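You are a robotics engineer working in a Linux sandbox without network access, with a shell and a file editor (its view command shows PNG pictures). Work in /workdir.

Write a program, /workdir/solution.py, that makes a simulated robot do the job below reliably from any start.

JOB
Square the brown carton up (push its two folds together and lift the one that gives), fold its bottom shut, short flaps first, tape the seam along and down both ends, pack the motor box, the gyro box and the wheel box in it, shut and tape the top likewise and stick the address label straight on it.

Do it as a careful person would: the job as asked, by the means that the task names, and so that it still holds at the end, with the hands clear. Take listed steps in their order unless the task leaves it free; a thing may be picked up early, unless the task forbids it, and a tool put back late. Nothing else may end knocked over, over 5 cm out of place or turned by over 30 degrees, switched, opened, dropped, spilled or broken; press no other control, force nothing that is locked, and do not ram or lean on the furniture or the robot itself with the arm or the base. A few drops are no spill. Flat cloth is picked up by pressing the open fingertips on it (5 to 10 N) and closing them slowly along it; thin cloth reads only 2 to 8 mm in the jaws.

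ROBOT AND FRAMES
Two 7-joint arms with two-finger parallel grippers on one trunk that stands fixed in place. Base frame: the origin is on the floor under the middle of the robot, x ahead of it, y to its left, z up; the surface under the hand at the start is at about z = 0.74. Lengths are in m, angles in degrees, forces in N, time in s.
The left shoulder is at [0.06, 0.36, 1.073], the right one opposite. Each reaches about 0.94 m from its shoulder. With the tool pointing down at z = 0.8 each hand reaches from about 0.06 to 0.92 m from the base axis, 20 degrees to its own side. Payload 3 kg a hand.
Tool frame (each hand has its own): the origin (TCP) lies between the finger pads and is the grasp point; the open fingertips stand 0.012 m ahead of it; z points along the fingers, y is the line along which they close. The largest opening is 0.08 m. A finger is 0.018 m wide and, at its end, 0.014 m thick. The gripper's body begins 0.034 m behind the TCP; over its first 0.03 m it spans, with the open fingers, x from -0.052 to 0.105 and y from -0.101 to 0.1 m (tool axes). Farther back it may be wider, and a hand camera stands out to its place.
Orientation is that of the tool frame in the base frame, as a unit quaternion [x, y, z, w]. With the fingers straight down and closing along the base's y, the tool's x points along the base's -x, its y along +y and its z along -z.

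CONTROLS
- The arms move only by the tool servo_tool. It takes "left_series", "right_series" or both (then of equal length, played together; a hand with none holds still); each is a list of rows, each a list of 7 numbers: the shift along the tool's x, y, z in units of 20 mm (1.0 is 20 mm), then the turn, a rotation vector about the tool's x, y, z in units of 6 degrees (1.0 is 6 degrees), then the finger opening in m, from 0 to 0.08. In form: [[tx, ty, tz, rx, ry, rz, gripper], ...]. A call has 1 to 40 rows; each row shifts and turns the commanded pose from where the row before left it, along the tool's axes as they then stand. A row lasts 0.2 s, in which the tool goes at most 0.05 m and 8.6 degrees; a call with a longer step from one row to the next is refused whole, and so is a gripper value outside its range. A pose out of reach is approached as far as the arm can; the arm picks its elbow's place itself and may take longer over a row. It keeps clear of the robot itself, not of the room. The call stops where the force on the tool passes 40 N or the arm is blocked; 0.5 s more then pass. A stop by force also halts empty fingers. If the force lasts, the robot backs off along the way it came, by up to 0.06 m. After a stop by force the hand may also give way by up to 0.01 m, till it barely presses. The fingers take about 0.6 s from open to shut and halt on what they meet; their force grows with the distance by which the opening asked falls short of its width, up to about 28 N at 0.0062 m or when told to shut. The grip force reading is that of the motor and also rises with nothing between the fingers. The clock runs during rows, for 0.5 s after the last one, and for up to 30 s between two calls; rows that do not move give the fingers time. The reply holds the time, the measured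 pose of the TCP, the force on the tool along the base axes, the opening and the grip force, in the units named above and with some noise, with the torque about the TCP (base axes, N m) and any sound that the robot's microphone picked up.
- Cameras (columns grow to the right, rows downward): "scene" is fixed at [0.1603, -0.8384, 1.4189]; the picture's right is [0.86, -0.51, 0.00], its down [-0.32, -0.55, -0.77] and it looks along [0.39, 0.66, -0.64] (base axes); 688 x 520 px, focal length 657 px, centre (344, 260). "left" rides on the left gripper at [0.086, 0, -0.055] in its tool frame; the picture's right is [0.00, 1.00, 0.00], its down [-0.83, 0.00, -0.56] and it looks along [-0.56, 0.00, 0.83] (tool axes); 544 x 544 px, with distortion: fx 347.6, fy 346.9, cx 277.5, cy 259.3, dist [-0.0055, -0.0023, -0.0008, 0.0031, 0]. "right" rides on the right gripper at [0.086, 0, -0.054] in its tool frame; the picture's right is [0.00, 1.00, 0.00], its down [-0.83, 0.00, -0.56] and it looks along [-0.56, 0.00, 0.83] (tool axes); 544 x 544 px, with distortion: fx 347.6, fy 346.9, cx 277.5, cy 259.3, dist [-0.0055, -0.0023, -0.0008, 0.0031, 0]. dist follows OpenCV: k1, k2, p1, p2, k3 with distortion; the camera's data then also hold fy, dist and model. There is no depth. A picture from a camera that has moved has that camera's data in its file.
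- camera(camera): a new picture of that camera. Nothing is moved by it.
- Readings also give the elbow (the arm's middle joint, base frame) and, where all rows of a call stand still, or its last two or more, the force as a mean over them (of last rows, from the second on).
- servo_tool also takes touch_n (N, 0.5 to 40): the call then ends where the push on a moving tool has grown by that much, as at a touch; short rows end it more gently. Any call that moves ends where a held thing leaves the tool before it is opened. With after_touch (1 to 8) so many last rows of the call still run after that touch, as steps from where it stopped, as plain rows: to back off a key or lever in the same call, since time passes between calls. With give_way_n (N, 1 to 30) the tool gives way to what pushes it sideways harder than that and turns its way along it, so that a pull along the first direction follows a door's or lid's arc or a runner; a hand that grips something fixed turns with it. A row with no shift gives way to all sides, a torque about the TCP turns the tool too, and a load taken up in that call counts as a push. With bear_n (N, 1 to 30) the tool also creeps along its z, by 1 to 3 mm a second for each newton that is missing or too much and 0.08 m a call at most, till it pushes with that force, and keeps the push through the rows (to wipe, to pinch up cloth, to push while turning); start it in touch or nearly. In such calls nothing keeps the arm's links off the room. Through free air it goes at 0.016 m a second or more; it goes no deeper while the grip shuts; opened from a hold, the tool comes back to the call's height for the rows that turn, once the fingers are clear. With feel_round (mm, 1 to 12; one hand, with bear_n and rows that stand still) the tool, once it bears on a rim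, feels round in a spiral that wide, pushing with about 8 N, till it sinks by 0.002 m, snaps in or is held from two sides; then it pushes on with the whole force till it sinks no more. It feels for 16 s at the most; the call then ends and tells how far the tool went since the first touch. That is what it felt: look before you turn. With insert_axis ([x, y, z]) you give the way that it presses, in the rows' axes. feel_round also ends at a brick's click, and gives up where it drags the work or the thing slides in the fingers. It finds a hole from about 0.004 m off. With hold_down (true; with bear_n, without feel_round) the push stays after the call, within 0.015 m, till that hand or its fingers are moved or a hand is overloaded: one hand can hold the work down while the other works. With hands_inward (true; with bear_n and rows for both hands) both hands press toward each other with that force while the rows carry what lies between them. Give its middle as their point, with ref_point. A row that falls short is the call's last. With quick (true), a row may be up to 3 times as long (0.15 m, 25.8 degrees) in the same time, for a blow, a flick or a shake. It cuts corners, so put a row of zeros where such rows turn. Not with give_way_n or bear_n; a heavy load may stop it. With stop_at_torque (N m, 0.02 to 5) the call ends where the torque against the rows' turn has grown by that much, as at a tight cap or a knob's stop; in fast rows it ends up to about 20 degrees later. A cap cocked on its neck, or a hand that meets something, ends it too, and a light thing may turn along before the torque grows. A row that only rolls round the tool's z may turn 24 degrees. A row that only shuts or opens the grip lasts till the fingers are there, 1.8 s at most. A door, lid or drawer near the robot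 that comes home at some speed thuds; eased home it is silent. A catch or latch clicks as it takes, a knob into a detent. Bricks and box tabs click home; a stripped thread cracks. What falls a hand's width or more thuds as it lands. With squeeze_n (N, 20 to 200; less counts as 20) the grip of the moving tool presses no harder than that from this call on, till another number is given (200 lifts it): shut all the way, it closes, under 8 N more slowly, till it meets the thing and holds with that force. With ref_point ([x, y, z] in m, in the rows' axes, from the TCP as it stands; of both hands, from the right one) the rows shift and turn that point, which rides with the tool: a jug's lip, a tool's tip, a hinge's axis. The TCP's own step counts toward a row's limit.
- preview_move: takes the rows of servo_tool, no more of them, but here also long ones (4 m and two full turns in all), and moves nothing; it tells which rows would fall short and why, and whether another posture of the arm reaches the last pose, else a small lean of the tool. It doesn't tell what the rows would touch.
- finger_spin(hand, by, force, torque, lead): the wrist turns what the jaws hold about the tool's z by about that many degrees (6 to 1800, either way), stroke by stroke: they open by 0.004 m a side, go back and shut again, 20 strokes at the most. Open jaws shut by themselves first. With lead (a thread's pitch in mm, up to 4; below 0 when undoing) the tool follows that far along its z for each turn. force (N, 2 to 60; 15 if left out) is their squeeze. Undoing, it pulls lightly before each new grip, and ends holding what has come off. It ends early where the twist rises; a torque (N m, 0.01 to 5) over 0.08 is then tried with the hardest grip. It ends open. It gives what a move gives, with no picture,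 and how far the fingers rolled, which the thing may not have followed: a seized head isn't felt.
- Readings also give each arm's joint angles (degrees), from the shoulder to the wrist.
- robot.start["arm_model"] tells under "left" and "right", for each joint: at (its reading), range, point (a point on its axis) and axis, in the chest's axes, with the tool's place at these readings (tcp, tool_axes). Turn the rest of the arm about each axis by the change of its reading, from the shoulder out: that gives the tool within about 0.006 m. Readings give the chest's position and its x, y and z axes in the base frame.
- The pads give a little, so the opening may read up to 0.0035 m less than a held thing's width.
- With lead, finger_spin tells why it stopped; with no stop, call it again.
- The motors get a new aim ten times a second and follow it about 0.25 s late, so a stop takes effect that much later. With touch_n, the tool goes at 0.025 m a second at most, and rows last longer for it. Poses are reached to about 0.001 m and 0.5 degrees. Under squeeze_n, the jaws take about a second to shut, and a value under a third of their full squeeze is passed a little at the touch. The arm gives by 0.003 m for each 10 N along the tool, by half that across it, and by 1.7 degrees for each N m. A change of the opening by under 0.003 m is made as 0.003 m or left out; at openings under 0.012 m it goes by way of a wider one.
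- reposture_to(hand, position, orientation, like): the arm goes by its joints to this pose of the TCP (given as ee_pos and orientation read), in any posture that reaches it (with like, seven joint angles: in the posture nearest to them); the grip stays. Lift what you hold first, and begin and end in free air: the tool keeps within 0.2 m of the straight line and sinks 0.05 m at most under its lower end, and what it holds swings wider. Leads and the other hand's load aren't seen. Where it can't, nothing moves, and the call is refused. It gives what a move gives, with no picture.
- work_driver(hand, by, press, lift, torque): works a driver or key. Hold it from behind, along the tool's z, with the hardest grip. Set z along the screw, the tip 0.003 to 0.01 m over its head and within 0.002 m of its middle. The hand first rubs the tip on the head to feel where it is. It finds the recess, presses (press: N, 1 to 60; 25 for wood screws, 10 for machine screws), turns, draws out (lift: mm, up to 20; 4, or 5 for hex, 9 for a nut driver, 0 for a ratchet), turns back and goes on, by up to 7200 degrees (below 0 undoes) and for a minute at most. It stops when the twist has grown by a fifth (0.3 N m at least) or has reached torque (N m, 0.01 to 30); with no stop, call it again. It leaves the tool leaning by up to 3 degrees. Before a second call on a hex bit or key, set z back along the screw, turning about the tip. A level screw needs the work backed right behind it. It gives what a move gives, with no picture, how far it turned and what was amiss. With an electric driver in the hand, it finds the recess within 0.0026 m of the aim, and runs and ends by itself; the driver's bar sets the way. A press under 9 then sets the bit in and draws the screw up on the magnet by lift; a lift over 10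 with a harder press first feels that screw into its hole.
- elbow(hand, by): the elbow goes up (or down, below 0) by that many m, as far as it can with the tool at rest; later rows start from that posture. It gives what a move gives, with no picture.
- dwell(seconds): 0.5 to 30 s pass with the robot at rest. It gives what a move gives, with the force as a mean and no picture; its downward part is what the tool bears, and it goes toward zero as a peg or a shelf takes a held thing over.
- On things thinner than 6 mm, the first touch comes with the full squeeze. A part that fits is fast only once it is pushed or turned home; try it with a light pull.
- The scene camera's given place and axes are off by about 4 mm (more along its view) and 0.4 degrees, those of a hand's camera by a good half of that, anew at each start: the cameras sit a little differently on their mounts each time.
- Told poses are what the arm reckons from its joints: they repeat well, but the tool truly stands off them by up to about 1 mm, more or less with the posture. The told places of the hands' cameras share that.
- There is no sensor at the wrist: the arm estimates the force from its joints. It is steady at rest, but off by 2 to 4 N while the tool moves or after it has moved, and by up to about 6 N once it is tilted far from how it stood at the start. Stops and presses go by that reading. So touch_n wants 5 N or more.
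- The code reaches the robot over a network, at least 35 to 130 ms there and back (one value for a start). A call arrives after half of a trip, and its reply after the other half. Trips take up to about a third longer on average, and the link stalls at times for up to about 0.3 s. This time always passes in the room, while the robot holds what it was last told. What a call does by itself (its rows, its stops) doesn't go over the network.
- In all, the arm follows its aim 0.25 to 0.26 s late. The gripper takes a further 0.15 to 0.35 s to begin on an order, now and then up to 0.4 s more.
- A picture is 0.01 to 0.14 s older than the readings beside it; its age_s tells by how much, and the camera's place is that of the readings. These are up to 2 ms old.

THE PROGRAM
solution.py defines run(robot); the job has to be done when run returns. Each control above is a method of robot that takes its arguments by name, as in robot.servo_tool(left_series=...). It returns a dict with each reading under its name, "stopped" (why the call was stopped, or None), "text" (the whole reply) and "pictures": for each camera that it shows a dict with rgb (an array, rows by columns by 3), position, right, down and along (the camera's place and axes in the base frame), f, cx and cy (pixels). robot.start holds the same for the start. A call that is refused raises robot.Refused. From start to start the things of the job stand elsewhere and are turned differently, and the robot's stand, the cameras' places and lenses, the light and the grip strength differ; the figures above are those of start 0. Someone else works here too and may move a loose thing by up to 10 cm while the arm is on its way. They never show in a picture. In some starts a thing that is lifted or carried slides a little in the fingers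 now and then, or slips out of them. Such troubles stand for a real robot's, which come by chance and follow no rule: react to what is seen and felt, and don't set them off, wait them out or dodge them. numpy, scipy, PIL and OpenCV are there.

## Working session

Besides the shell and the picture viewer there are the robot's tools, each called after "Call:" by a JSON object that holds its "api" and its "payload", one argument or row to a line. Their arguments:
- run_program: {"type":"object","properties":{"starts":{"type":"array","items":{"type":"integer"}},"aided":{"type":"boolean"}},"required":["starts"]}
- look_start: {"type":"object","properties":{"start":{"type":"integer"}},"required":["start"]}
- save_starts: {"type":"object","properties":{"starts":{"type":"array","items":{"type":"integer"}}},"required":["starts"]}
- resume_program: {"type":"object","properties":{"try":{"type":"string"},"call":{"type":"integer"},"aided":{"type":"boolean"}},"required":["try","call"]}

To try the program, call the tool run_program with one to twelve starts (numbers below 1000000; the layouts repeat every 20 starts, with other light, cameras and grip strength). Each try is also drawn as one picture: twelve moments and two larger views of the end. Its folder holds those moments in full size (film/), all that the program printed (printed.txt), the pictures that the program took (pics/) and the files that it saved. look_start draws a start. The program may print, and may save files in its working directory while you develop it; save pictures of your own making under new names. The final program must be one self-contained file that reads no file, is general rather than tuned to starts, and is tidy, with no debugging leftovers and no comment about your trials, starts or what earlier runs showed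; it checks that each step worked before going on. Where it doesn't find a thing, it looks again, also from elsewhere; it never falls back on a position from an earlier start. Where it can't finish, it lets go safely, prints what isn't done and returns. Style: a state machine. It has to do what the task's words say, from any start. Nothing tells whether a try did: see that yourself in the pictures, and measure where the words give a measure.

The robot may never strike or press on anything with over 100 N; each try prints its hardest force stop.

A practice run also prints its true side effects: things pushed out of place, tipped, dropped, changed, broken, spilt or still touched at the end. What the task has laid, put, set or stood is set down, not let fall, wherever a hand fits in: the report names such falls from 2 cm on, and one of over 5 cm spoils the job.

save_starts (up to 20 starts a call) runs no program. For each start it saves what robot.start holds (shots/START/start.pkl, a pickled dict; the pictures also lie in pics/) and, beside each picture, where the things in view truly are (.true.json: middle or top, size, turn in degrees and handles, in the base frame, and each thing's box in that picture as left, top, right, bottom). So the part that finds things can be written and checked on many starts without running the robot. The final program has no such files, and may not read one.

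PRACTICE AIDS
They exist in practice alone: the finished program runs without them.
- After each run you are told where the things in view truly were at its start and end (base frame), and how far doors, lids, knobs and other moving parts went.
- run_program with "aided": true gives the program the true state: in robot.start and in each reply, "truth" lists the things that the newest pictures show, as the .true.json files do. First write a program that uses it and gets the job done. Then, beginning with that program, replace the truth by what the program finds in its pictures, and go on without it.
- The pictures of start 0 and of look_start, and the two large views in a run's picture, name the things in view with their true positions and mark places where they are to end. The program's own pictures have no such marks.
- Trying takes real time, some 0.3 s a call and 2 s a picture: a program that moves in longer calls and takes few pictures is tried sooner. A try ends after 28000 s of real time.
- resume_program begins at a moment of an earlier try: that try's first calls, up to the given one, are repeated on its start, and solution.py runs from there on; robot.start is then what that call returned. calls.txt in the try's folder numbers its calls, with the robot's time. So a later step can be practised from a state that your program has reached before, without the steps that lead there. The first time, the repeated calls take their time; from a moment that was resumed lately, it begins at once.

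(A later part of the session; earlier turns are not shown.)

```bash
cd /workdir; cat src/e_room.py; cat dev/harness.py dev/truth.py dev/build.sh
```

```text
# ---------------------------------------------------------------- where there is room

def frame_points(low, high, step=0.016):
    """Points along the edges of a box."""
    lines = [np.linspace(a, b, math.ceil((b - a) / step) + 1) for a, b in zip(low, high)]
    points = np.stack(np.meshgrid(*lines), -1).reshape(-1, 3)
    return points[(np.isclose(points, low) | np.isclose(points, high)).sum(1) >= 2]


def hand_points(opening):
    """The outline of a hand: fingers, palm, motor, camera and wrist."""
    finger = frame_points((-0.009, opening / 2, -0.034), (0.009, opening / 2 + 0.015, 0.012))
    return np.vstack([finger, finger * vec(1, -1, 1),
                      frame_points((-0.019, -0.102, -0.15), (0.019, 0.102, -0.036)),
                      frame_points((-0.052, -0.016, -0.078), (-0.026, 0.016, -0.034)),
                      frame_points((0.067, -0.013, -0.075), (0.105, 0.013, -0.036)),
                      frame_points((-0.042, -0.042, -0.26), (0.042, 0.042, -0.1), 0.04)])


def swept(frame, beats, opening):
    """The outlines of the hands at all those beats."""
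    return np.vstack([(frame @ pose)(hand_points(opening)) for beat in beats for pose in beat.values()])


def underside(*clouds):
    """The lowest of those points in each small square of the table."""
    points = np.vstack(clouds)
    points = points[np.argsort(points[:, 2])]
    return points[np.unique(np.round(points[:, :2] / 0.008), axis=0, return_index=True)[1]]


def footprint(half_x, half_y):
    """Points on the table, closely along a rectangle's rim and more sparsely within."""
    inner = np.meshgrid(span(-half_x, half_x, 0.025), span(-half_y, half_y, 0.025), [TABLE])
    return np.vstack([frame_points((-half_x, -half_y, TABLE), (half_x, half_y, TABLE), 0.01),
                      np.stack(inner, -1).reshape(-1, 3)])


def grid(xs, ys):
    """Shifts on the table, a centimetre apart, within those two ranges."""
    return np.stack(np.meshgrid(*(np.arange(low, high + 0.005, 0.01) for low, high in (xs, ys)), [0]), -1).reshape(-1, 3)


def level(pose):
    return place(*pose.p[:2], 0, pose.yaw)


def between(stops):
    """Poses close together on the way through those stops."""
    return [a.blend(b, share) for a, b in zip(stops, stops[1:])
            for share in span(0, 1, 1 / max(np.linalg.norm(b.p - a.p) / 0.012, a.angle_to(b) / 4, 1))]


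class Block(NamedTuple):
    """An upright prism on the table: a rectangle about the pose, widened by a radius."""
    pose: Pose
    half: tuple
    top: float
    radius: float = 0.0

    def clearance(self, points, shifts=ORIGIN[None]):
        """How near those points come, for each of the shifts."""
        points = points[points[:, 2] < TABLE + self.top + ENOUGH]
        offsets = (points[:, :2] - self.pose.p[:2]) @ self.pose.R[:2, :2]
        x, y = (np.abs(offsets[:, i] + shifts[:, :2] @ self.pose.R[:2, i:i + 1]) - self.half[i] for i in (0, 1))
        aside = np.hypot(np.maximum(x, 0), np.maximum(y, 0)) + np.minimum(np.maximum(x, y), 0) - self.radius
        above = points[:, 2] - TABLE - self.top
        distance = np.hypot(np.maximum(aside, 0), np.maximum(above, 0)) + np.minimum(np.maximum(aside, above), 0)
        return distance.min(1, initial=ENOUGH)


class Plan(NamedTuple):
    way: list
    points: np.ndarray  # all that moves there, in the base frame
    score: float


ENOUGH, SCANT = 0.02, 0.006  # clearances: more than the one is no better, less than the other is a risk
SHIFT_COST = 0.009  # the clearance that it is worth to leave a box where it lies


def worth(clearance):
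    return clearance + 3 * np.minimum(clearance - SCANT, 0)


class Room:
    """What stands on the table, as last seen, and the choice of places for the work."""

    def __init__(self, front, left, leaflet, gun, feeder, boxes):
        self.front, self.left, self.leaflet = front, left, leaflet
        self.gun, self.feeder, self.boxes = gun, feeder, boxes
        self.right = gun.p[1] - 0.07

    def box_blocks(self, but=None):
        return [Block(box, BOXES[name][:2] / 2, BOXES[name][2]) for name, box in self.boxes.items() if name != but]

    def clearance(self, points, shifts=ORIGIN[None], also=()):
        """How near those points come to anything but the boxes, for each of the shifts."""
        gun = self.gun
        blocks = [Block(self.feeder, (0.059, 0.06), 0.075), Block(self.feeder @ place(-0.06, 0, 0), (0.023, 0.03), 0.076),
                  Block(gun @ place(*ROLL), (0, 0), 0.058, ROLL_RADIUS), Block(gun @ place(-0.035, 0, 0), (0.066, 0.012), 0.043),
                  Block(gun @ place(0.11, -0.02, 0), (0.097, 0.026), 0.058),
                  Block(place(0.6, self.right - 0.5, 0), (0.5, 0.5), 0.06), *also]
        facing = self.leaflet.R @ vec(-cos(LEAFLET_LEAN), 0, sin(LEAFLET_LEAN))
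        ahead = ((points - self.leaflet.p) @ facing).min() + shifts @ facing
        return np.min([ahead] + [block.clearance(points, shifts) for block in blocks], 0)

    def on_table(self, points, shifts):
        """How far those points stay from the table's edges, for each of the shifts."""
        return np.minimum(points[:, 0].min() + shifts[:, 0] - self.front, self.left - points[:, 1].max() - shifts[:, 1])

    def judge(self, points, shifts, least, tidying):
        """The worth of the clearance; while tidying, a box in the way counts as the cost of shifting it."""
        least, cost = np.minimum(least, self.clearance(points, shifts)), 0
        for block in self.box_blocks():
            clear = block.clearance(points, shifts)
            shifted = tidying & (clear < SCANT)
            least, cost = np.where(shifted, least, np.minimum(least, clear)), cost + SHIFT_COST * shifted
        return worth(least) - cost

    def places(self, body, feet, shifts, yaws, dislike, tidying, count=1):
        """The best places for a body that stands on those feet."""
        found = []
        for yaw in yaws:
            turn = twist(Z, yaw)
            score = self.judge(turn(body), shifts, self.on_table(turn(feet), shifts), tidying) - dislike(shifts, yaw)
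            found += [(score[i], turn.shifted(shifts[i])) for i in np.argsort(-score)[:max(1, count // 4)]]
        found.sort(key=lambda entry: -entry[0])
        return [Plan([pose], pose(body), score) for score, pose in found[:count]]

    def place_to_square(self, flat, tidying=False):
        """The way of the flat carton to where both hands can get at its folds."""
        flat, sheet = level(flat), footprint(FLAT_LENGTH, FLAT_WIDTH)
        body = underside(sheet, swept(place(0, 0, TABLE), [at_both_folds()], 0.04))
        feet = np.vstack([footprint(FLAT_LENGTH - 0.01, 0.05), footprint(FLAT_LENGTH + 0.025, 0.03)])

        def dislike(shifts, yaw):
            x, y = shifts.T[:2]
            cramped = np.maximum(0.44 + 0.002 * max(-95 - yaw, 0) - x, 0) + np.maximum(x - 0.6, 0) + np.maximum(np.abs(y + 0.21) - 0.11, 0)
            effort = np.linalg.norm(shifts - flat.p, axis=1) + 0.002 * abs(wrap(yaw - flat.yaw))
            return 0.04 * effort + 0.3 * cramped + 4e-5 * max(abs(yaw - TIP_YAW) - 7, 0)

        here, = self.places(body, feet, flat.p[None], [flat.yaw], dislike, tidying)
        plans = [Plan([], here.points, here.score + 0.002)] if -124 < flat.yaw < -36 else []
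        lies_free = self.judge(flat(sheet), ORIGIN[None], SCANT, False)[0]
        for plan in self.places(body, feet, grid((0.42, 0.6), (-0.32, -0.1)), range(-122, -36, 5), dislike, tidying, 40):
            goal = plan.way[0]
            for way in ([goal], [Pose(goal.p, flat.R), goal], [Pose(flat.p, goal.R), goal]):
                trail = np.vstack([pose(sheet) for pose in between([flat, *way])])
                squeeze = self.judge(trail, ORIGIN[None], SCANT, False)[0] - lies_free
                plans.append(Plan(way, underside(plan.points, trail), plan.score + min(squeeze, 0) / 2 - 1e-4 * len(way)))
        return max(plans, key=lambda plan: plan.score)

    def place_to_tip(self, tube, tidying=False):
        """Where the tube is taken from the sides: as it lies, if that will do."""
        tube, sheet = level(tube), footprint(0.1, FLAT_WIDTH)
        body = underside(sheet, swept(place(0, 0, ON_SIDE), [tube_clamp(0), tube_clamp(0.018)], CLAMP_OPENING))
        dislike = lambda shifts, yaw: awkward_tip(shifts, yaw) + 0.02 * np.linalg.norm(shifts - tube.p, axis=1)
        best, = self.places(body, sheet * vec(1, 0.5, 1), grid((0.45, 0.58), (-0.3, -0.06)), (-98, TIP_YAW, -86), dislike, tidying)
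        here, = self.places(body, sheet * vec(1, 0.5, 1), tube.p[None], [tube.yaw], dislike, tidying)
        return here if here.score > best.score - 0.008 else best

    def place_to_stand(self, tidying=False):
        """Where the tube is stood on its top flaps and can be turned round."""
        body = underside(footprint(0.11, 0.08), circle(0.125) + TABLE * Z,
                         swept(place(0, 0, ON_FLAPS) @ twist(X, -90), [tube_clamp(0), tube_clamp(0.018)], CLAMP_OPENING))
        dislike = lambda shifts, yaw: awkward_tip(shifts, yaw) + 0.02 * np.linalg.norm(shifts - WORK_MIDDLE, axis=1)
        return self.places(body, circle(0.115), grid((0.45, 0.58), (-0.31, -0.06)), (-98, TIP_YAW, -86), dislike, tidying)[0]

    def bench(self, end, tidying=False):
        """Where the carton stands while that end is shut and taped."""
        carton = place(0, 0, ON_FLAPS if end == "bottom" else ON_BOTTOM)
        gun = np.vstack([ROLL + circle(ROLL_RADIUS) + side * 0.029 * Z for side in (-1, 1)] + [ROLLER + circle(0.012)])
        clouds = [footprint(0.1, 0.072), (carton @ gun_at(LENGTH + 0.025, LID - TAIL, FAR_LEAN))(gun)]
        if end == "bottom":
            clouds += [circle(0.125) + TABLE * Z,
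                       swept(carton @ twist(Y, 180), [side_clamp(-45, 0), side_clamp(-45, 0.02)], 0.06)]
        else:
            clouds += [swept(carton, [side_clamp(30, 0), side_clamp(30, 0.02), on_long_flaps(-75), in_long_flaps(-85)], 0.06)]
        hand_work = [Block(self.gun, (0.04, 0.102), 0.0)]
        if end == "top":
            hand_work.append(Block(self.feeder @ place(-0.155, -0.015, 0), (0.095, 0.045), 0.0))

        def dislike(shifts, yaw):
            x, y = (shifts - WORK_MIDDLE).T[:2]
            handy = 16 - 115 * x + 55 * y - 180 * y ** 2
            in_the_way = sum(ENOUGH - block.clearance(twist(Z, yaw)(clouds[0]), shifts) for block in hand_work)
            return 0.0012 * np.maximum(np.abs(yaw - handy) - 2, 0) + 0.03 * np.hypot(x, y) + 0.3 * np.maximum(-0.045 - x, 0) + in_the_way

        return self.places(underside(*clouds), footprint(0.11, 0.08), grid((0.45, 0.58), (-0.31, -0.05)), range(-6, 28, 3), dislike, tidying)[0]

    def grasps(self, name, box, carton, shifts=ORIGIN[None]):
        """Both ways round to take that box, each with the hand's clearance for each of the shifts."""
        size, found = BOXES[name], []
        for frame in (box, box @ twist(Z, 180)):
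            hand = place(*frame.p[:2], TABLE + size[2] / 2, frame.yaw) @ box_grip(size)
            clear = self.clearance(underside(hand(hand_points(size[1] + GRASP_SLACK))), shifts,
                                   self.box_blocks(name) + [open_carton(carton)])
            found.append((hand, clear - strain(LEFT, hand.shifted(shifts.mean(0)))))
        return found

    def grasp(self, name, carton):
        hand, clear = max(self.grasps(name, self.boxes[name], carton), key=lambda grasp: grasp[1][0])
        return hand, clear[0]

    def box_in_the_way(self, flat):
        """A box that would hinder the work or cannot be taken where it lies, and how to shift it."""
        square = self.place_to_square(flat, True)
        later = [self.place_to_tip([flat, *square.way][-1] @ TUBE_ON_FLAT, True), self.place_to_stand(True),
                 self.bench("bottom", True), self.bench("top", True)]
        needed, carton = np.vstack([plan.points for plan in later]), later[-1].way[0]
        sheet = level(flat)(footprint(FLAT_LENGTH, FLAT_WIDTH))
        for name, block in zip(self.boxes, self.box_blocks()):
            if (min(block.clearance(needed)[0], self.grasp(name, carton)[1] + 0.002) < SCANT
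                    or block.clearance(square.points)[0] < min(SCANT, block.clearance(sheet)[0] - 0.002)):
                return name, *self.shift_of(name, carton, underside(needed, square.points), Block(flat, (FLAT_LENGTH, FLAT_WIDTH), 0.011))
        return None

    def shift_of(self, name, carton, keep_clear, obstacle):
        """The way to slide a box to where it is out of the way and can be taken, with the touch and opening for it."""
        size, box = BOXES[name], level(self.boxes[name])
        body, blocks = footprint(*size[:2] / 2), self.box_blocks(name) + [obstacle]
        shifts = grid((box.p[0] - 0.16, box.p[0] + 0.16), (box.p[1] - 0.08, box.p[1] + 0.16))
        goals = []
        for by in range(-90, 91, 15):
            turn = twist(Z, box.yaw + by)
            least = np.min([self.clearance(turn(body), shifts, blocks), self.on_table(turn(body), shifts),
                            Block(turn, size[:2] / 2, size[2]).clearance(keep_clear, -shifts),
                            np.maximum(*(clear for _, clear in self.grasps(name, turn, carton, shifts)))], 0)
            score = worth(least) - 0.06 * np.linalg.norm(shifts - box.p, axis=1) - 5e-5 * abs(by)
            goals += [(score[i], turn.shifted(shifts[i])) for i in np.argsort(-score)[:6]]
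        options = []
        lies_free = min(self.clearance(box(body), also=blocks)[0], SCANT)
        for score, goal in goals:
            way = [box, *between([box, goal])]
            trail = self.clearance(np.vstack([pose(body) for pose in way]), also=blocks)[0] - lies_free
            for spin in range(0, 360, 90):
                opening = size[1 - spin // 90 % 2] - 0.032
                touch = Pose(vec(0, 0, TABLE + size[2] + 0.012), turned(Z, spin) @ DOWN)
                hand = np.vstack([(pose @ touch)(hand_points(opening)) for pose in way[::3] + way[-1:]])
                clear = self.clearance(hand, also=blocks)[0] - max(strain(LEFT, pose @ touch) for pose in (box, goal))
                options.append((score + 3 * min(trail, 0) + worth(min(clear, 0.01)) + 0.02 * opening, [box, goal], touch, opening))
        return max(options, key=lambda option: option[0])[1:]


WORK_MIDDLE = vec(0.52, -0.17, 0)
TIP_YAW = -92
TUBE_ON_FLAT = place(-0.03, 0, ON_SIDE - TABLE)


def awkward_tip(shifts, yaw):
    """How much the wrists are cramped when they tip the tube there."""
    x, y = shifts.T[:2]
    outside = np.maximum(0.47 - x, 0) + np.maximum(x - 0.58, 0) + np.maximum(np.abs(y + 0.17) - 0.12, 0)
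    return 0.4 * outside + 0.0015 * np.maximum(np.abs(yaw - TIP_YAW - 35 * (y + 0.19)) - 6, 0)


def strain(hand, pose):
    """A cost, as a loss of clearance, for a wrist far from the middle of its range."""
    angle = abs(wrist_angle(hand, pose)[0] - WRIST_MIDDLE)
    return 1e-5 * angle + 0.002 * max(angle - 135, 0)


def open_carton(carton):
    return Block(carton, (0.102, 0.128), 0.16)

# ================= dev harness
import pickle, glob, builtins, sys, os, traceback, time as _time
np.set_printoptions(suppress=True,linewidth=200,precision=4)
_log=open('log.txt','w')
def print(*a,**k): builtins.print(*a,file=_log,flush=True)
class Spy:
    def __init__(s,r): s.r=r; s.start=r.start; s.n=0; s.state=''; s.T={}
    def __getattr__(s,k):
        f=getattr(s.r,k)
        if not callable(f) or k=='preview_move': return f
        def g(*a,**kw):
            s.n+=1; r=f(*a,**kw); s.reply=r
            if k=='camera':
                T={t['name'].replace('brown carton','C').strip():t for t in r.get('truth',[]) if 'centre' in t}
                pic=r['pictures'][kw['camera']]
                if getattr(s,'keep',True):
                    os.makedirs('data',exist_ok=True)
                    c=kw['camera']; A=s.job.arms; s.T.update(T); s.last=T
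                    pickle.dump(dict(T=T,state=s.state,cam=c,hand=tuple(A.pose(c)) if c in HANDS else None,gap=A.gap(c) if c in HANDS else 0,err=s.job.mount_errors.get(c),carton=tuple(getattr(s.job,'carton',())),pic={k:v for k,v in pic.items() if k!='rgb'},png=cv2.imencode('.png',pic['rgb'])[1]),open('data/%03d_%s_%s.pkl'%(s.n,s.state,kw['camera']),'wb'))
            else:
                extra=[l for l in r['text'].split('\n') if ('out of reach' in l or 'itself' in l)]
                if r['stopped'] and 'changed by' not in r['stopped']: print('   STOP',s.n,r['stopped'][:300])
                snd=[r[k] for k in r if 'heard' in k and r[k]]
                if snd and getattr(s,'sounds',True): print('   SOUND',s.n,snd)
                if extra: print('   NOTE',s.n,str(extra)[:300])
            return r
        return g
def tline(T):
    s=''
    for n,t in sorted(T.items()):
        if n.startswith('C ') and 'now' in t and abs(t['now'])>1.6 and n not in('C back wall',) and not(n=='C right wall' and 'C left wall' in T): s+=' %s=%g'%(''.join(w[0] for w in n.split()[1:]),t['now'])
    if 'C' in T: s+=' | C %s yaw %s tilt %s'%(T['C']['centre'],T['C']['yaw'],T['C']['tilt'])
    return s
def peek(job,*cams,tag=''):
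    L=job.arms.reading; f=lambda v,n:' '.join('%.*f'%(n,x) for x in v); T={}
    job.robot.keep=False
    for c in (cams or ('left','right')):
        if c: T.update({t['name'].replace('brown carton','C').strip():t for t in job.robot.camera(camera=c).get('truth',[]) if 'centre' in t})
    job.robot.keep=True
    print('  %d t=%.0f %s'%(job.robot.n,L['time_s'],tag),*['%s[%s] F[%s] g%.1f j4=%.0f|'%(h[0],f(L[h+'_ee_pos'],3),f(L[h+'_ft_force'],0),1000*L[h+'_finger_gap'],L[h+'_joint angles'][3]) for h in HANDS],*[L[k] for k in L if 'heard' in k],tline(T))
    return T
def joints(job):
    L=job.arms.reading
    for h in HANDS: print('     ',h[0],np.round(L[h+'_joint angles']).astype(int),'elbow',np.round(L[h+'_elbow'],2))
def plain(o):
    if isinstance(o,Pose): return ('__pose__',o.p,o.R)
    if isinstance(o,dict): return {k:plain(v) for k,v in o.items()}
    if type(o) in(list,tuple): return type(o)(plain(v) for v in o)
    if type(o).__name__ in('Room',): return ('__obj__',type(o).__name__,plain(o.__dict__))
    return o
def unplain(o):
    if type(o) is tuple and len(o)==3 and isinstance(o[0],str):
        if o[0]=='__pose__': return Pose(o[1],o[2])
        if o[0]=='__obj__': x=object.__new__(globals()[o[1]]); x.__dict__.update(unplain(o[2])); return x
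    if isinstance(o,dict): return {k:unplain(v) for k,v in o.items()}
    if type(o) in(list,tuple): return type(o)(unplain(v) for v in o)
    return o
def mark(job,name):
    L=job.arms.reading
    if name not in('tape',): job.arms.dwell(0.5); L=job.arms.reading
    pickle.dump(dict(t=L['time_s'],p=np.r_[L['left_ee_pos'],L['right_ee_pos']],state=name,n=job.robot.n,
        job=plain({k:v for k,v in job.__dict__.items() if k not in('robot','arms') and not callable(v) or isinstance(v,Pose)}),arms=plain(dict(aim=job.arms.aim,opening=job.arms.opening))),open('ck_%03d_%s.pkl'%(job.robot.n,name),'wb'))
    print('==',name,'call',job.robot.n,'t=%.0f'%L['time_s']); job.robot.state=name
def resume(job):
    st=job.robot.start
    if st['time_s']==0: return None
    key=np.r_[st['left_ee_pos'],st['right_ee_pos']]
    for f in sorted(glob.glob('/workdir/runs/*/ck_*_*.pkl'),reverse=True):
        c=pickle.load(open(f,'rb'))
        if 'job' in c and abs(c['t']-st['time_s'])<0.35 and np.abs(c['p']-key).max()<0.0015:
            job.__dict__.update(unplain(c['job'])); job.arms.__dict__.update(unplain(c['arms'])); job.robot.n=c['n']; print('resumed',f); job.robot.state=c['state']
            return getattr(job,c['state'])
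    raise RuntimeError('no checkpoint')

SPY=[None]
def _wrap(name,report):
    f=globals()[name]
    def g(*a,**k):
        try: r=f(*a,**k)
        except Trouble as e: print('   %s: %s'%(name,e),{k:np.round(v,2) for k,v in QUAL.items() if k!='leaf'}); QUAL.clear(); raise
        T={}
        for v in a[0]: T.update(getattr(v,'T',{}))
        try: print('   %d %s'%(SPY[0].n,report(r,T,*a)))
        except Exception as e: print('   %d %s'%(SPY[0].n,name),'(no truth)',r if name=='' else '',{k:np.round(v,2) for k,v in QUAL.items() if k!='leaf'})
        QUAL.clear(); return r
    globals()[name]=g
def _shape(P,T,views,shape,*a):
    n=shape.name
    if n=='carton': t=T['C']; Q=place(*t['centre'][:2],TABLE,t['yaw'])@place(0.069,0,0)
    elif n=='tape gun': t=T['red tape gun']; Q=place(*t['centre'][:2],GUN_HEIGHT,t['yaw'])@place(-0.0523,-0.0173,0)
    elif n=='label feeder': t=T['address label']; Q=place(*t['centre'][:2],0.815,t['yaw']+90)@place(0.038,0,0)
    else: t=T[n]; Q=place(*t['centre'],t['yaw'])
    return '%s at %.3f %.3f %.0f err %s q%.2f'%(n,*P.p[:2],P.yaw,perr(P,Q,shape.period),QUAL[n])
def _tube(r,T,*a):
    Q,sh=true_tube(T); return 'tube at %.3f %.3f %.0f err %s shear %.1f (%.1f) q%.2f'%(*r[0].p[:2],r[0].yaw,perr(r[0],Q),r[1],sh,QUAL['tube'])
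def _carton(r,T,*a):
    Q,fl=true_carton(T,r[0]); return 'carton at %.3f %.3f %.0f err %s flaps %s (%s) sh %s q%.2f'%(*r[0].p[:2],r[0].yaw,perr(r[0],Q),*[' '.join('%.0f'%x for x in d.values()) for d in(r[1],fl)],T.get('C left wall',{}).get('now'),QUAL['carton'])
_wrap('fit_shape',_shape); _wrap('find_tube',_tube); _wrap('find_carton',_carton)
_picture=Job.picture
def picture(self,hand):
    v=_picture(self,hand); v.T=self.robot.last; return v
Job.picture=picture
_go=Roller.go
def go(self,*st):
    _go(self,*st); A=self.arms
    if VERB: print('   roller',A.robot.n,np.round(vec(*self.station)*[1e3,1e3,1]),'give',np.round(1e3*self.give(),1),'off',np.round(1e3*self.offset,1),np.round(A.force(RIGHT)@self.carton.R),A.gap(RIGHT))
Roller.go=go
VERB=True
def run(robot):
    job=Job(Spy(robot)); SPY[0]=job.robot; job.robot.job=job; state=resume(job); first=state is not None; state=state or job.survey
    stop=open('/workdir/dev/stop').read().split()
    while state:
        if not first: mark(job,state.__name__)
        if state.__name__ in stop and not first: break
        first=False
        try: state=state()
        except Exception as e:
            print('FAIL',traceback.format_exc()[-700:]); peek(job,'scene','left','right'); joints(job); break
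    print('end',job.robot.n,job.arms.reading['time_s'])
#!/bin/bash
cd /workdir; echo "$@" > dev/stop
cat src/a_base.py src/b_arms.py src/c_moves.py src/d_eyes.py src/e_room.py src/f_job.py dev/harness.py dev/ctruth.py dev/truth.py dev/extra.py > solution.py; python3 -m py_compile solution.py
```

```bash
cd /workdir; cat src/f_job.py
```

```text
# ---------------------------------------------------------------- the job

class Roller:
    """Leads the tape gun's roller over the carton and learns from its touch where it truly is."""

    def __init__(self, arms, carton, hold, station):
        self.arms, self.carton, self.hold, self.station = arms, carton, hold, station
        self.offset = ORIGIN

    def go(self, *stations):
        way = [self.carton @ pose.shifted(self.offset) @ self.hold for pose in gun_way(self.station, *stations)]
        self.arms.move({RIGHT: way + way[-1:]})
        self.station = stations[-1]

    def give(self):
        """How far the roller stays behind its aim, in the carton's axes."""
        roller = self.hold.inverse()(ROLLER)
        return (self.arms.pose(RIGHT)(roller) - self.arms.aim[RIGHT](roller)) @ self.carton.R

    def bear(self, normal):
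        """Presses the roller on the face with that normal, neither too lightly nor too hard, and rolls on meanwhile."""
        wanted, share = (0.0048, 1.0) if normal[2] else (0.0065, 0.9)
        for _ in range(5):
            excess = self.give() @ normal - wanted
            if abs(excess) < 0.0013:
                return
            self.offset = self.offset + normal * np.clip(excess / share, -0.006, 0.012)
            self.go(self.station + 0.0015 * vec(-normal[2], normal[0], 0))
        raise Trouble("the roller did not find the carton")

    def clear_corner(self):
        """Raises the roller till the far wall no longer holds it back."""
        for _ in range(5):
            if self.give()[0] < 0.0005:
                return
            self.offset = self.offset + 0.004 * Z
            self.go(self.station)
        raise Trouble("the roller did not get over the edge")


def expect(condition, trouble):
    if not condition:
        raise Trouble(trouble)


def apart(a, b):
    return np.linalg.norm((a.p - b.p)[:2])


class Job:
    """The state machine: each state looks, does one step and returns the next state, which checks that step."""

    def __init__(self, robot):
        self.robot = robot
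        self.arms = Arms(robot)
        self.mount_errors = dict.fromkeys(HANDS, ORIGIN)
        self.attempt = 0
        self.end = "bottom"
        self.shifts = self.drags = self.turns = 0

    # -- looking

    def picture(self, hand):
        reply = self.robot.camera(camera=hand)
        return View(reply["pictures"][hand], self.arms.pose(hand), self.arms.gap(hand)).correct(self.mount_errors[hand])

    def look(self, viewpoints):
        self.arms.travel({hand: within_reach(hand, pose) for hand, pose in viewpoints.items()}, opening=0.08)
        return [self.picture(hand) for hand in viewpoints]

    def seek(self, viewpoints, finder):
        """What the finder sees from the first of a few viewpoints that shows it."""
        for attempt in range(3):
            try:
                return finder(self.look(viewpoints(attempt)))
            except Unseen:
                if attempt == 2:
                    raise

    def see(self, hand, shape, last_seen):
        return self.seek(lambda attempt: {hand: above(last_seen(shape.mark), attempt)},
                         lambda views: find_near(views, shape, last_seen))

    def see_flat(self):
        self.flat = self.seek(lambda attempt: {RIGHT: above(self.flat.p + 0.03 * X, attempt)}, find_flat)
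        return self.flat

    def see_carton(self):
        for _ in range(2):
            guess = self.carton
            self.carton, self.flaps = self.seek(lambda attempt: around(guess, attempt),
                                                lambda views: find_carton(views, guess, self.flaps))
            if apart(guess, self.carton) < 0.04:
                break
        return self.carton

    # -- moving

    def work(self, frame, beats, **options):
        return self.arms.move(at(frame, beats), **options)

    def reach(self, frame, beat, **options):
        self.arms.travel({hand: frame @ pose for hand, pose in beat.items()}, **options)

    def carry(self, frames, beat, **options):
        """Moves a frame through those poses while the hands keep their places in it."""
        self.arms.move({hand: [frame @ pose for frame in frames] for hand, pose in beat.items()}, **options)

    def slide(self, hand, way, touch):
        """From just above, presses the fingertips on a thing and draws it along; touch is the hand's pose in its frame."""
        self.carry([way[0].shifted(0.003 * Z)], {hand: touch}, step=0.012)
        self.carry([way[0].shifted(-0.005 * Z)], {hand: touch}, step=0.003)
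        self.carry([frame.shifted(-0.005 * Z) for frame in between(way)], {hand: touch})
        self.arms.shift([hand], 0.04 * Z, step=0.015)

    def shift_box(self, name, way, touch, opening):
        self.arms.travel({LEFT: (way[0] @ touch).shifted(0.05 * Z)}, opening=opening)
        find_again([self.picture(LEFT)], box_shape(name), self.room.boxes[name])
        self.slide(LEFT, way, touch)
        self.room.boxes[name] = self.see(LEFT, box_shape(name), way[-1])

    # -- states: making ready

    def survey(self):
        aside = (0, 0.05, -0.05)[self.attempt % 3]
        views = []
        for x, elevation in ((0.45, 84), (0.66, 78)):
            views += self.look({hand: viewpoint(vec(x, y + aside, TABLE), 180, elevation, 0.5)
                                for hand, y in ((LEFT, 0.06), (RIGHT, -0.34))})
        for hand, own in zip(HANDS, (views[0::2], views[1::2])):
            error = find_mount_error(own)
            self.mount_errors[hand] = self.mount_errors[hand] + error
            for view in own:
                view.correct(error)
        front, left = find_table(views)
        self.flat = find_flat(views)
        self.room = Room(front, left, find_leaflet(views, front), find(views, GUN, WORK_X, (-0.7, -0.2)),
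                         find(views, FEEDER, WORK_X, (-0.25, 0.35)),
                         {name: find(views, box_shape(name), WORK_X, (-0.3, 0.35)) for name in BOXES})
        self.arms.park()
        return self.make_room

    def make_room(self):
        shift = self.shifts < 6 and self.room.box_in_the_way(self.flat)
        if not shift:
            self.arms.park([LEFT])
            return self.place_flat
        self.shifts += 1
        self.shift_box(*shift)
        return self.make_room

    def place_flat(self):
        flat = self.see_flat()
        way = [level(flat), *self.room.place_to_square(flat).way]
        if apart(flat, way[-1]) < 0.006 and flat.angle_to(way[-1]) < 4 or self.drags == 5:
            return self.square_up
        self.drags += 1
        touch = Pose(vec(0, 0, TABLE + 0.023), turned(Z, -way[0].blend(way[-1], 0.5).yaw) @ DOWN)
        self.arms.travel({RIGHT: (way[0] @ touch).shifted(0.05 * Z)}, opening=0.08)
        self.slide(RIGHT, way, touch)
        self.flat = way[-1].shifted(TABLE * Z)
        return self.place_flat

    # -- states: squaring the carton and standing it up

    def square_up(self):
        arms, flat = self.arms, self.flat
        self.reach(flat.shifted(0.05 * Z), at_both_folds(), opening=0.04)
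        self.picture(LEFT)
        self.work(flat, [at_both_folds()], step=0.02)
        self.work(flat, [{LEFT: backstop(-0.007)}], step=0.002, touch_n=6)
        floor = (flat.inverse() @ arms.aim[LEFT]).p[2] - backstop().p[2] + 0.0003
        self.work(flat, [{LEFT: backstop(floor), RIGHT: at_fold(0.138, 0.0082)}], step=0.004)
        for stretch in ((2, 48, 2), (48, 58, 1), (58, 68, 1), (68, 98, 2)):
            beats = [{LEFT: backstop(floor + rise), RIGHT: at_fold(x, z)} for x, z, rise in map(opening_arc, span(*stretch))]
            try:
                self.work(flat, beats)
            except Trouble:
                self.work(flat, beats, step=0.002)
        away = (-0.02 * X, -0.03 * X + 0.08 * Z, -0.08 * X + 0.22 * Z)
        self.work(flat, [{LEFT: beats[-1][LEFT].shifted(by)} for by in away])
        self.work(flat, [{RIGHT: at_fold(*opening_arc(angle)[:2])} for angle in span(98, 130, 2)])
        arms.dwell(10)
        self.work(flat, [{RIGHT: at_fold(*opening_arc(angle)[:2])} for angle in span(130, 90, 5)])
        arms.shift([RIGHT], flat.R @ vec(0.02, 0, 0.05), step=0.01)
        self.tube = flat @ TUBE_ON_FLAT
        return self.place_tube

    def see_tube(self):
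        guess = self.tube
        self.tube, shear = self.seek(lambda attempt: around(guess, attempt), lambda views: find_tube(views, guess))
        expect(abs(shear) < 12, "the carton is not square")
        return self.tube

    def place_tube(self):
        tube = self.see_tube()
        goal = self.room.place_to_tip(tube).way[0].shifted(ON_SIDE * Z)
        if apart(tube, goal) < 0.004 and tube.angle_to(goal) < 2:
            return self.stand_up
        self.arms.park()
        self.reach(tube, tube_hold(0.025, 0.06), opening=CLAMP_OPENING)
        self.work(tube, [tube_hold(0.015)], step=0.02)
        self.work(tube, [tube_hold(-0.003)], step=0.004)
        self.carry(between([tube, tube.shifted(0.09 * Z), goal.shifted(0.09 * Z), goal.shifted(0.01 * Z)]), tube_hold(-0.003))
        self.work(goal, [tube_hold(-0.003)], step=0.004)
        self.work(goal, [tube_hold(0.015)], step=0.006)
        self.work(goal, [tube_hold(0.025, 0.06)])
        self.tube = goal
        self.see_tube()
        return self.stand_up

    def stand_up(self):
        tube, goal = self.tube, self.room.place_to_stand().way[0].shifted(ON_FLAPS * Z)
        self.arms.park()
        self.reach(tube.shifted(0.1 * Z), tube_clamp(0.03), opening=CLAMP_OPENING)
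        self.work(tube, [tube_clamp(0.018)], step=0.025)
        self.work(tube, [tube_clamp(-0.004)], step=0.004)
        lifted, stood = tube.shifted(0.12 * Z), goal @ twist(X, -90)
        self.work(lifted, [tube_clamp(-0.004)], step=0.012)
        self.carry([lifted.blend(goal.shifted(0.08 * Z), share) @ twist(X, -90 * share) for share in span(0, 1, 1 / 18)],
                   tube_clamp(-0.004))
        self.work(stood.shifted(0.015 * Z), [tube_clamp(-0.004)], step=0.015)
        self.work(stood, [tube_clamp(-0.004)], step=0.005)
        self.work(stood, [tube_clamp(0.018)], step=0.006)
        self.work(stood.shifted(0.15 * Z), [tube_clamp(0.05)])
        self.arms.park()
        self.carton, self.flaps = goal @ twist(Z, 180), dict.fromkeys(FLAPS, 0)
        return self.turn_to_bench

    def turn_to_bench(self):
        arms, carton = self.arms, self.see_carton()
        if not self.turns:
            self.bench = self.room.bench("bottom").way[0].shifted(ON_FLAPS * Z)
        if apart(carton, self.bench) < 0.012 and carton.angle_to(self.bench) < 5 or self.turns == 3:
            return self.fold_short_flaps
        self.turns += 1
        arms.travel({LEFT: PARK[LEFT], RIGHT: carton @ flap_pinch(0.06)}, opening=0.04)
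        self.work(carton, [{RIGHT: flap_pinch()}], step=0.02)
        arms.grip(RIGHT, 0)
        self.carry([carton, *between([carton, self.bench])], {RIGHT: flap_pinch(0.012)})
        self.work(self.bench, [{RIGHT: flap_pinch()}], step=0.004)
        arms.grip(RIGHT, 0.025)
        self.work(self.bench, [{RIGHT: flap_pinch(0.07)}])
        self.carton = self.bench
        return self.turn_to_bench

    # -- states: shutting an end

    def folded(self, *flaps):
        return all(self.flaps[flap] > 25 for flap in flaps)

    def fold_short_flaps(self):
        arms, carton = self.arms, self.carton
        arms.park()
        for hand in (RIGHT, LEFT):
            arms.travel({hand: carton @ on_short_flaps(-0.018, 0.1)[hand]}, opening=SHORT_OPENING)
        self.work(carton, [on_short_flaps(-0.016, 0.042)], step=0.02)
        way = [(0.03, 0.042), (0.03, -0.007)]
        if self.end == "bottom":
            way += [(0.026, -0.022), (0.02, -0.03), (0.012, -0.035)]
        self.work(carton, [on_short_flaps(*stop) for stop in way], step=0.005)
        arms.dwell(6)
        self.work(carton, [on_short_flaps(*stop) for stop in way[::-1]], step=0.008)
        self.work(carton, [on_short_flaps(0.03, 0.055), on_short_flaps(-0.01, 0.1)])
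        arms.travel({LEFT: PARK[LEFT]})
        self.flaps.update(far=60, near=60)
        self.see_carton()
        expect(self.folded("far", "near"), "a short flap stayed up")
        return self.fold_long_flaps

    def fold_long_flaps(self):
        arms, carton = self.arms, self.carton
        first = min(self.flaps["left"], self.flaps["right"], 0) - 14
        arms.park()
        if self.end == "bottom":
            self.reach(carton, on_long_flaps(first, 0.07), opening=0.06)
            self.work(carton, [on_long_flaps(first)], step=0.02)
            self.work(carton, [on_long_flaps(angle) for angle in span(first, 55, 5)])
        else:
            self.reach(carton, {LEFT: on_both_short_flaps(0.09), RIGHT: on_long_flaps(first, 0.08)[RIGHT].shifted(-0.01 * Y)}, opening=0.08)
            self.work(carton, [{LEFT: on_both_short_flaps(-0.004), RIGHT: on_long_flaps(first)[RIGHT]}], step=0.008)
            self.work(carton, [{RIGHT: on_long_flaps(angle)[RIGHT]} for angle in span(first, 55, 5)])
            way = [on_both_short_flaps(0.09).shifted(0.02 * Y), on_long_flaps(first - 6, 0.08)[LEFT].shifted(0.01 * Y), on_long_flaps(first - 6)[LEFT]]
            self.work(carton, [{LEFT: pose} for pose in way], step=0.015)
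            self.work(carton, [{LEFT: on_long_flaps(angle)[LEFT]} for angle in span(first - 6, 55, 5)])
        self.work(carton, [on_long_flaps(angle) for angle in span(55, 92, 5)])
        arms.dwell(4)
        self.work(carton, [on_long_flaps(angle) for angle in span(92, 30, 10)] + [on_long_flaps(25, 0.08)])
        self.flaps.update(left=50, right=50)
        self.see_carton()
        expect(self.folded(*FLAPS), "a long flap stayed up")
        return self.take_gun

    # -- states: taping an end

    def take_gun(self):
        arms, carton = self.arms, self.carton
        arms.park()
        self.room.gun = self.see(RIGHT, GUN, self.room.gun)
        arms.travel({LEFT: carton @ across_seam(0.08), RIGHT: (self.room.gun @ GUN_GRIP).shifted(0.07 * Z)}, opening=0.06)
        self.room.gun = find_again([self.picture(RIGHT)], GUN, self.room.gun)
        arms.move({LEFT: [carton @ across_seam(-0.012)], RIGHT: [self.room.gun @ GUN_GRIP]}, step=0.006)
        arms.grip(RIGHT, 0)
        expect(0.017 < arms.gap(RIGHT) < 0.027, "the tape gun was missed")
        arms.shift([RIGHT], 0.05 * Z, step=0.02)
        self.hold = GUN_GRIP
        return self.tape

    def tape(self):
        arms, carton = self.arms, self.carton
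        end, top = LENGTH + BOARD, LID
        self.picture(RIGHT)
        arms.travel({RIGHT: (carton @ gun_at(end - 0.02, top + 0.07, 0) @ self.hold).shifted(-0.18 * carton.R[:, 1])}, height=1.1)
        start = (end + 0.03, top + 0.06, 10)
        arms.move({RIGHT: [carton @ gun_at(*start) @ self.hold]}, step=0.03)
        self.picture(RIGHT)
        roller = Roller(arms, carton, self.hold, start)
        roller.go((end + 0.025, top - TAIL - 0.006, FAR_LEAN), (end + 0.005, top - TAIL, FAR_LEAN))
        roller.bear(X)
        roller.go((end + 0.005, top - 0.003, FAR_LEAN), (end + 0.005, top + 0.013, FAR_LEAN))
        roller.clear_corner()
        roller.go((end - 0.002, top + 0.013, FAR_LEAN), (end - 0.005, top + 0.0065, FAR_LEAN))
        roller.bear(Z)
        roller.go((end - 0.075, top + 0.0065, FAR_LEAN))
        self.work(carton, [{LEFT: across_seam(0.05)}], step=0.015)
        way = [across_seam(0.05).shifted(0.1 * Y), beside_seam(0.04).shifted(0.04 * Y), beside_seam(0.01)]
        self.work(carton, [{LEFT: pose} for pose in way], opening=0.08)
        self.work(carton, [{LEFT: beside_seam(-0.009)}], step=0.005)
        roller.go((-0.03, top + 0.007, -10), (-end + 0.025, top + 0.0055, -38), (-end + 0.012, top + 0.0055, -46))
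        roller.bear(Z)
        roller.go((-end + 0.002, top + 0.0055, -50), (-end - 0.007, top + 0.009, -55), (-end - 0.013, top + 0.002, -55),
                  (-end - 0.011, top - 0.006, -55), (-end - 0.004, top - 0.012, -55))
        roller.bear(-X)
        arms.heard = ""
        roller.go((-end - 0.004, top - TAIL + 0.004, -55))
        for lean in range(-47, -29, 4):
            roller.go((-end - 0.004, top - TAIL - 0.0004 * (lean + 47), lean))
            if "snap" in arms.heard:
                break
        roller.go((-end - 0.03, top - TAIL, -35), (-end - 0.035, top + 0.05, -20), (-end, top + 0.08, 0))
        self.work(carton, [{LEFT: beside_seam(0.05)}])
        return self.put_gun_back

    def put_gun_back(self):
        arms = self.arms
        hand = self.room.gun @ self.hold
        arms.shift([RIGHT], vec(0.1, -0.15, 0))
        arms.travel({LEFT: PARK[LEFT], RIGHT: hand.shifted(0.06 * Z)}, height=1.1)
        self.picture(RIGHT)
        arms.move({RIGHT: [hand]}, step=0.008)
        arms.grip(RIGHT, 0.05)
        arms.shift([RIGHT], 0.08 * Z)
        arms.park()
        return self.check_tape

    def check_tape(self):
        self.flaps = dict.fromkeys(FLAPS, 90)
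        self.see_carton()
        return self.turn_over if self.end == "bottom" else self.take_label

    # -- states: packing

    def turn_over(self):
        arms, upright = self.arms, self.carton @ twist(Y, 180)
        goal = self.room.bench("top").way[0].shifted(ON_BOTTOM * Z)
        arms.park()
        self.reach(upright.shifted(0.1 * Z), side_clamp(-45, 0.04), opening=0.06)
        self.work(upright, [side_clamp(-45, 0.02)], step=0.02)
        self.work(upright, [side_clamp(-45, -0.006)], step=0.004)
        lifted, high = (place(*pose.p[:2], 0.96, pose.yaw) for pose in (self.carton, self.carton.blend(goal, 0.5)))
        self.carry([pose @ twist(Y, 180) for pose in (lifted, high)], side_clamp(-45, -0.006), step=0.015)
        self.work(high @ twist(Y, 180), [side_clamp(lean, -0.006) for lean in span(-45, -1, 5)])
        self.carry([high @ twist(Y, angle) for angle in span(-180, 0, 6)], side_clamp(-1, -0.006))
        self.work(high, [side_clamp(lean, -0.006) for lean in span(0, 30, 5)])
        self.carry([goal.shifted(rise * Z) for rise in (0.12, 0.02)], side_clamp(30, -0.006), step=0.015)
        self.work(goal, [side_clamp(30, -0.006)], step=0.004)
        self.work(goal, [side_clamp(30, 0.02)], step=0.006)
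        self.work(goal.shifted(0.16 * Z), [side_clamp(30, 0.06)])
        self.carton, self.flaps, self.end = goal, dict.fromkeys(FLAPS, 0), "top"
        arms.park()
        return self.splay

    def splay(self):
        arms, carton = self.arms, self.see_carton()
        arms.park()
        self.reach(carton, in_long_flaps(16, 0.05), opening=0.06)
        self.work(carton, [in_long_flaps(16)], step=0.01)
        self.work(carton, [in_long_flaps(angle) for angle in span(16, -85, 6)])
        arms.dwell(5)
        self.work(carton, [in_long_flaps(angle) for angle in span(-85, -15, 10)] + [in_long_flaps(-15, 0.07)])
        self.flaps.update(left=-47, right=-47)
        self.see_carton()
        expect(max(self.flaps["left"], self.flaps["right"]) < -25, "a long flap did not stay open")
        arms.park()
        return self.pack

    def pack(self):
        arms, room, carton = self.arms, self.room, self.carton
        name = next(iter(room.boxes))
        size, shape = BOXES[name], box_shape(name)
        end, height = PACKING[name]
        room.boxes[name] = self.see(LEFT, shape, room.boxes[name])
        hand, _ = room.grasp(name, carton)
        arms.travel({LEFT: hand.shifted(0.06 * Z)}, opening=size[1] + GRASP_SLACK)
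        room.boxes[name] = find_again([self.picture(LEFT)], shape, room.boxes[name])
        hand, _ = room.grasp(name, carton)
        arms.move({LEFT: [hand.shifted(0.03 * Z), hand]}, step=0.012)
        arms.grip(LEFT, 0)
        expect(abs(arms.gap(LEFT) - size[1] + 0.002) < 0.005, f"the {name} was missed")
        arms.travel({LEFT: carton @ in_carton(end, 0.17)}, height=1.0)
        self.picture(LEFT)
        self.work(carton, [{LEFT: in_carton(end, 0.06)}], step=0.02)
        self.work(carton, [{LEFT: in_carton(end, height)}], step=0.005)
        arms.grip(LEFT, size[1] + 0.006)
        self.work(carton, [{LEFT: in_carton(end, 0.16)}], step=0.02)
        self.picture(LEFT)
        del room.boxes[name]
        if room.boxes:
            return self.pack
        self.see_carton()
        return self.fold_short_flaps

    # -- states: the label

    def take_label(self):
        arms = self.arms
        arms.park()
        self.room.feeder = self.see(LEFT, FEEDER, self.room.feeder)
        label = self.room.feeder @ LABEL_ON_FEEDER
        arms.travel({LEFT: label @ on_label(-0.075, 0.05, 38)}, opening=0.06)
        self.picture(LEFT)
        self.work(label, [{LEFT: on_label(-0.065, 0.018, 38)}], step=0.015)
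        self.work(label, [{LEFT: on_label(-0.031, 0.018, 38)}], step=0.006)
        arms.grip(LEFT, 0)
        self.work(label, [{LEFT: on_label(-0.028, 0.045, 38)}, {LEFT: on_label(-0.02, 0.09, 38)}], step=0.006)
        self.picture(LEFT)
        return self.stick_label

    def stick_label(self):
        arms = self.arms
        spot = self.carton @ place(0, 0.032, LID)
        arms.travel({LEFT: spot @ on_label(-0.011, 0.09, 42)}, height=1.0)
        self.picture(LEFT)
        way = ((-0.011, 0.063, 42), (-0.021, 0.05, 45), (-0.028, 0.035, 49), (-0.0314, 0.021, 52))
        self.work(spot, [{LEFT: on_label(*stop)} for stop in way], step=0.004)
        arms.travel({RIGHT: spot @ label_press(0.06, 0.05, 35)}, opening=0.02, height=1.0)
        self.work(spot, [{RIGHT: label_press(0.03, 0.012, 35)}], step=0.01)
        self.work(spot, [{RIGHT: label_press(0.03, -0.004, 35)}], step=0.004)
        arms.grip(LEFT, 0.008)
        self.work(spot, [{LEFT: on_label(-0.045, 0.024, 52)}, {LEFT: on_label(-0.07, 0.03, 52)}], step=0.004)
        self.work(spot, [{LEFT: on_label(-0.12, 0.09, 52)}], step=0.02)
        self.work(spot, [{RIGHT: label_press(0.03, 0.03, 35)}], step=0.01)
        arms.park([LEFT])
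        return self.press_label

    def press_label(self):
        spot = self.carton @ place(0, 0.032, LID)
        self.work(spot, [{RIGHT: label_press(0.033, 0.03)}])
        for x in (0.033, 0.011, -0.011, -0.033):
            self.work(spot, [{RIGHT: label_press(x, z)} for z in (0.012, -0.004, -0.004, 0.012)], step=0.006)
        self.arms.park()
        self.see_carton()
        self.look({RIGHT: above(spot.p)})
        self.arms.park()
        return None


PACKING = {"motor box": (-1, -0.002), "gyro box": (-1, 0.021), "wheel box": (1, -0.002)}
```

```bash
cd /workdir; ls runs | tail -20; cat dev/logs.sh dev/tails.sh dev/last.sh dev/mont.py dev/env.py; cat runs/055_start29/log.txt; ls runs/055_start29 runs/055_start29/film; cat dev/ctruth.py
```

```text
048_start36
048_start37
048_start38
048_start39
049_start21
049_start36
050_start6
051_start20
051_start23
051_start26
051_start29
052_start23
053_start26
054_start29
055_start20
055_start21
055_start22
055_start23
055_start24
055_start29
#!/bin/bash
# usage: logs.sh run [egrep -v pattern]
for D in /workdir/runs/$1*; do echo "#### $(basename $D)"; grep -Ev "${2:-^zzz}" $D/log.txt | cut -c1-200; done
#!/bin/bash
# usage: tails.sh run n
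for D in /workdir/runs/$1*; do echo "#### $(basename $D)"; grep -Ev '^ +(File|\^|~|try|return|raise|self.move|state)|^$|^FAIL' $D/log.txt | sed 's/(the readings are.*//' | tail -${2:-8} | cut -c1-190; done
#!/bin/bash
# usage: last.sh cols scale pattern range
D=$(ls -d /workdir/runs/* | tail -1)
cut -c1-260 $D/log.txt
[ -n "$1" ] && python3 /workdir/dev/mont.py /workdir/tmp/m.png $1 $2 $(ls $D/pics/*$3.png | grep -v /000_ | sed -n "${4:-1,99}p")
import sys,cv2,numpy as np
def mont(files,out,cols=3,scale=1.0):
    ims=[cv2.imread(f) for f in files]
    ims=[cv2.resize(i,None,fx=scale,fy=scale,interpolation=cv2.INTER_CUBIC if scale>1 else cv2.INTER_AREA) for i in ims]
    h=max(i.shape[0] for i in ims); w=max(i.shape[1] for i in ims)
    cols=min(cols,len(ims))
    rows=(len(ims)+cols-1)//cols
    g=np.zeros((rows*h,cols*w,3),np.uint8)
    for k,(i,f) in enumerate(zip(ims,files)):
        cv2.putText(i,f.split('/')[-1][:-4],(4,16),0,0.5,(0,255,255),1)
        g[k//cols*h:k//cols*h+i.shape[0],k%cols*w:k%cols*w+i.shape[1]]=i
    cv2.imwrite(out,g)
if __name__=='__main__':
    mont(sys.argv[4:],sys.argv[1],int(sys.argv[2]),float(sys.argv[3]))
import sys,glob,os; sys.path.insert(0,'/workdir/dev')
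exec(''.join(open('/workdir/src/'+f).read() for f in ('a_base.py','b_arms.py','c_moves.py','d_eyes.py','e_room.py')))
from data import load,sheet
from lay import truth
exec(open('/workdir/dev/scene.py').read())
np.set_printoptions(suppress=True,precision=3,linewidth=200)
def files(s,pat='survey'): return sorted(glob.glob('/workdir/runs/04[678]_start%d/data/*%s*.pkl'%(20+s,pat)))
def view(d):
    if isinstance(d,str): d=load(d)
    p=d['pic']; H=Pose(*d['hand']) if 'hand' in d else Pose(vec(*p['position']),np.column_stack([p[a] for a in('right','down','along')]))@CAMERA.inverse()
    v=View(p,H,d.get('gap',0.08)); v.T=d['T']; v.cam=d['cam']; return v
def views(s,pat='survey'):
    E={h:find_mount_error([view(f) for f in files(s)+files(s,'near') if f.endswith(h+'.pkl')]) for h in HANDS}
    return [v.correct(E[v.cam]) for v in [view(f) for f in files(s,pat) if 'scene' not in f]]
exec(open('/workdir/dev/ctruth.py').read())
def overlay(v,parts):
    im=v.rgb.astype(np.uint8).copy()
    for p in parts: cv2.polylines(im,[cv2.convexHull(v.pixels(p).astype(np.int32))],True,(0,255,0),1)
    return im
== survey call 1 t=1
   7 carton at 0.399 -0.129 98 err  -0.4  -1.8   0.1 q0.97
   7 tape gun at 0.489 -0.355 1 err   0.8  -1.4   0.3 q0.94
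   7 label feeder at 0.609 0.173 -26 err  -4.4  -1.4  -0.8 q0.82
   7 motor box at 0.326 0.179 148 err  -4.1  -1.8  -1.7 q0.52
   7 gyro box at 0.373 0.263 -2 err   5.8  -1.6   7.2 q0.52
   7 wheel box at 0.451 0.128 27 err  -3.5   2.4   0.1 q0.91
== make_room call 9 t=10
   11 wheel box at 0.455 0.127 27 err  -0.0   0.4   0.3 q0.92
   17 wheel box at 0.443 0.170 168 err  -2.2  -0.4   0.3 q0.96
== make_room call 18 t=29
== place_flat call 21 t=35
   23 carton at 0.400 -0.131 98 err   1.7  -1.3  -0.5 q0.97
== place_flat call 29 t=48
   31 carton at 0.428 -0.104 76 err   1.7  -0.7  -0.3 q0.97
== square_up call 32 t=52
== place_tube call 47 t=99
   50 tube at 0.441 -0.067 -104 err  -1.6   2.0  -0.1 shear 1.2 (1.3) q0.96
   STOP 56 stopped in row 20 (left hand): the force on the tool passed its limit at 53 N (the readings are from after the stop); the commanded pose is now the measured one
FAIL ^^^^^^^^^^^^^^^^^^^^^^^^^^^^^^^^^^^^^^^^^^^^^^^^^^^^^^^^^^^^^^^^^^^^^^^^^^^^^^^^^^^^^^^
  File "solution.py", line 1172, in carry
    self.arms.move({hand: [frame @ pose for frame in frames] for hand, pose in beat.items()}, **options)
    ~~~~~~~~~~~~~~^^^^^^^^^^^^^^^^^^^^^^^^^^^^^^^^^^^^^^^^^^^^^^^^^^^^^^^^^^^^^^^^^^^^^^^^^^^^^^^^^^^^^^
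  File "solution.py", line 247, in move
    return self.play(paths, **options)
           ~~~~~~~~~^^^^^^^^^^^^^^^^^^
  File "solution.py", line 228, in play
    raise Trouble("a move was stopped: " + stopped.split(";")[0].split(" (the")[0])
<run_path>.Trouble: a move was stopped: stopped in row 20 (left hand): the force on the tool passed its limit at 53 N

  59 t=124  l[0.475 -0.005 0.896] F[-1 0 6] g30.2 j4=133| r[0.466 -0.218 0.893] F[0 0 -2] g30.0 j4=152|  lw=87.6 | C [0.441, -0.079, 0.742] yaw -101.0 tilt 0
      l [ 46  14  -6 133  42  27 -87] elbow [0.17 0.26 1.36]
      r [-10  -2  28 152  42  30  72] elbow [ 0.13 -0.33  1.39]
end 59 124.2
runs/055_start29:
calls.txt
ck_001_survey.pkl
ck_009_make_room.pkl
ck_018_make_room.pkl
ck_021_place_flat.pkl
ck_029_place_flat.pkl
ck_032_square_up.pkl
ck_047_place_tube.pkl
data
film
film.png
log.txt
pics
printed.txt
solution.py

runs/055_start29/film:
00_0s.png
01_18s.png
02_32s.png
03_37s.png
04_48s.png
05_63s.png
06_73s.png
07_94s.png
08_104s.png
09_110s.png
10_124s.png
11_125s.png
def middle(T):
    for a,b in(('C','C back wall'),('C left wall','C right wall')):
        if a in T and b in T: return (vec(*T[a]['centre'])+vec(*T[b]['centre']))/2
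def true_tube(T): return place(*middle(T)[:2],ON_SIDE,T['C']['yaw']),90-T['C left wall']['now']
def true_carton(T,guess):
    c=middle(T)
    yaw=T['C']['yaw'] if 'C' in T else heading(vec(*T['C left wall']['centre'])-vec(*T['C right wall']['centre']))
    P=place(*c[:2],guess.p[2],guess.yaw+wrap(yaw-guess.yaw,180)); flaps=dict(far=0,near=0,left=0,right=0)
    for n,t in T.items():
        if n.endswith('flap'):
            q=P.inverse()(t['centre'])
            if ('bottom' in n)==(guess.p[2]>0.82): flaps[('left' if q[1]>0 else 'right') if n.split()[1] in('front','back') else ('far' if q[0]>0 else 'near')]=t['now']
    return P,flaps
def perr(P,T,period=360):
    d=T.inverse()(P.p)*1e3; return '%5.1f %5.1f %5.1f'%(d[0],d[1],wrap(P.yaw-T.yaw,period))
```

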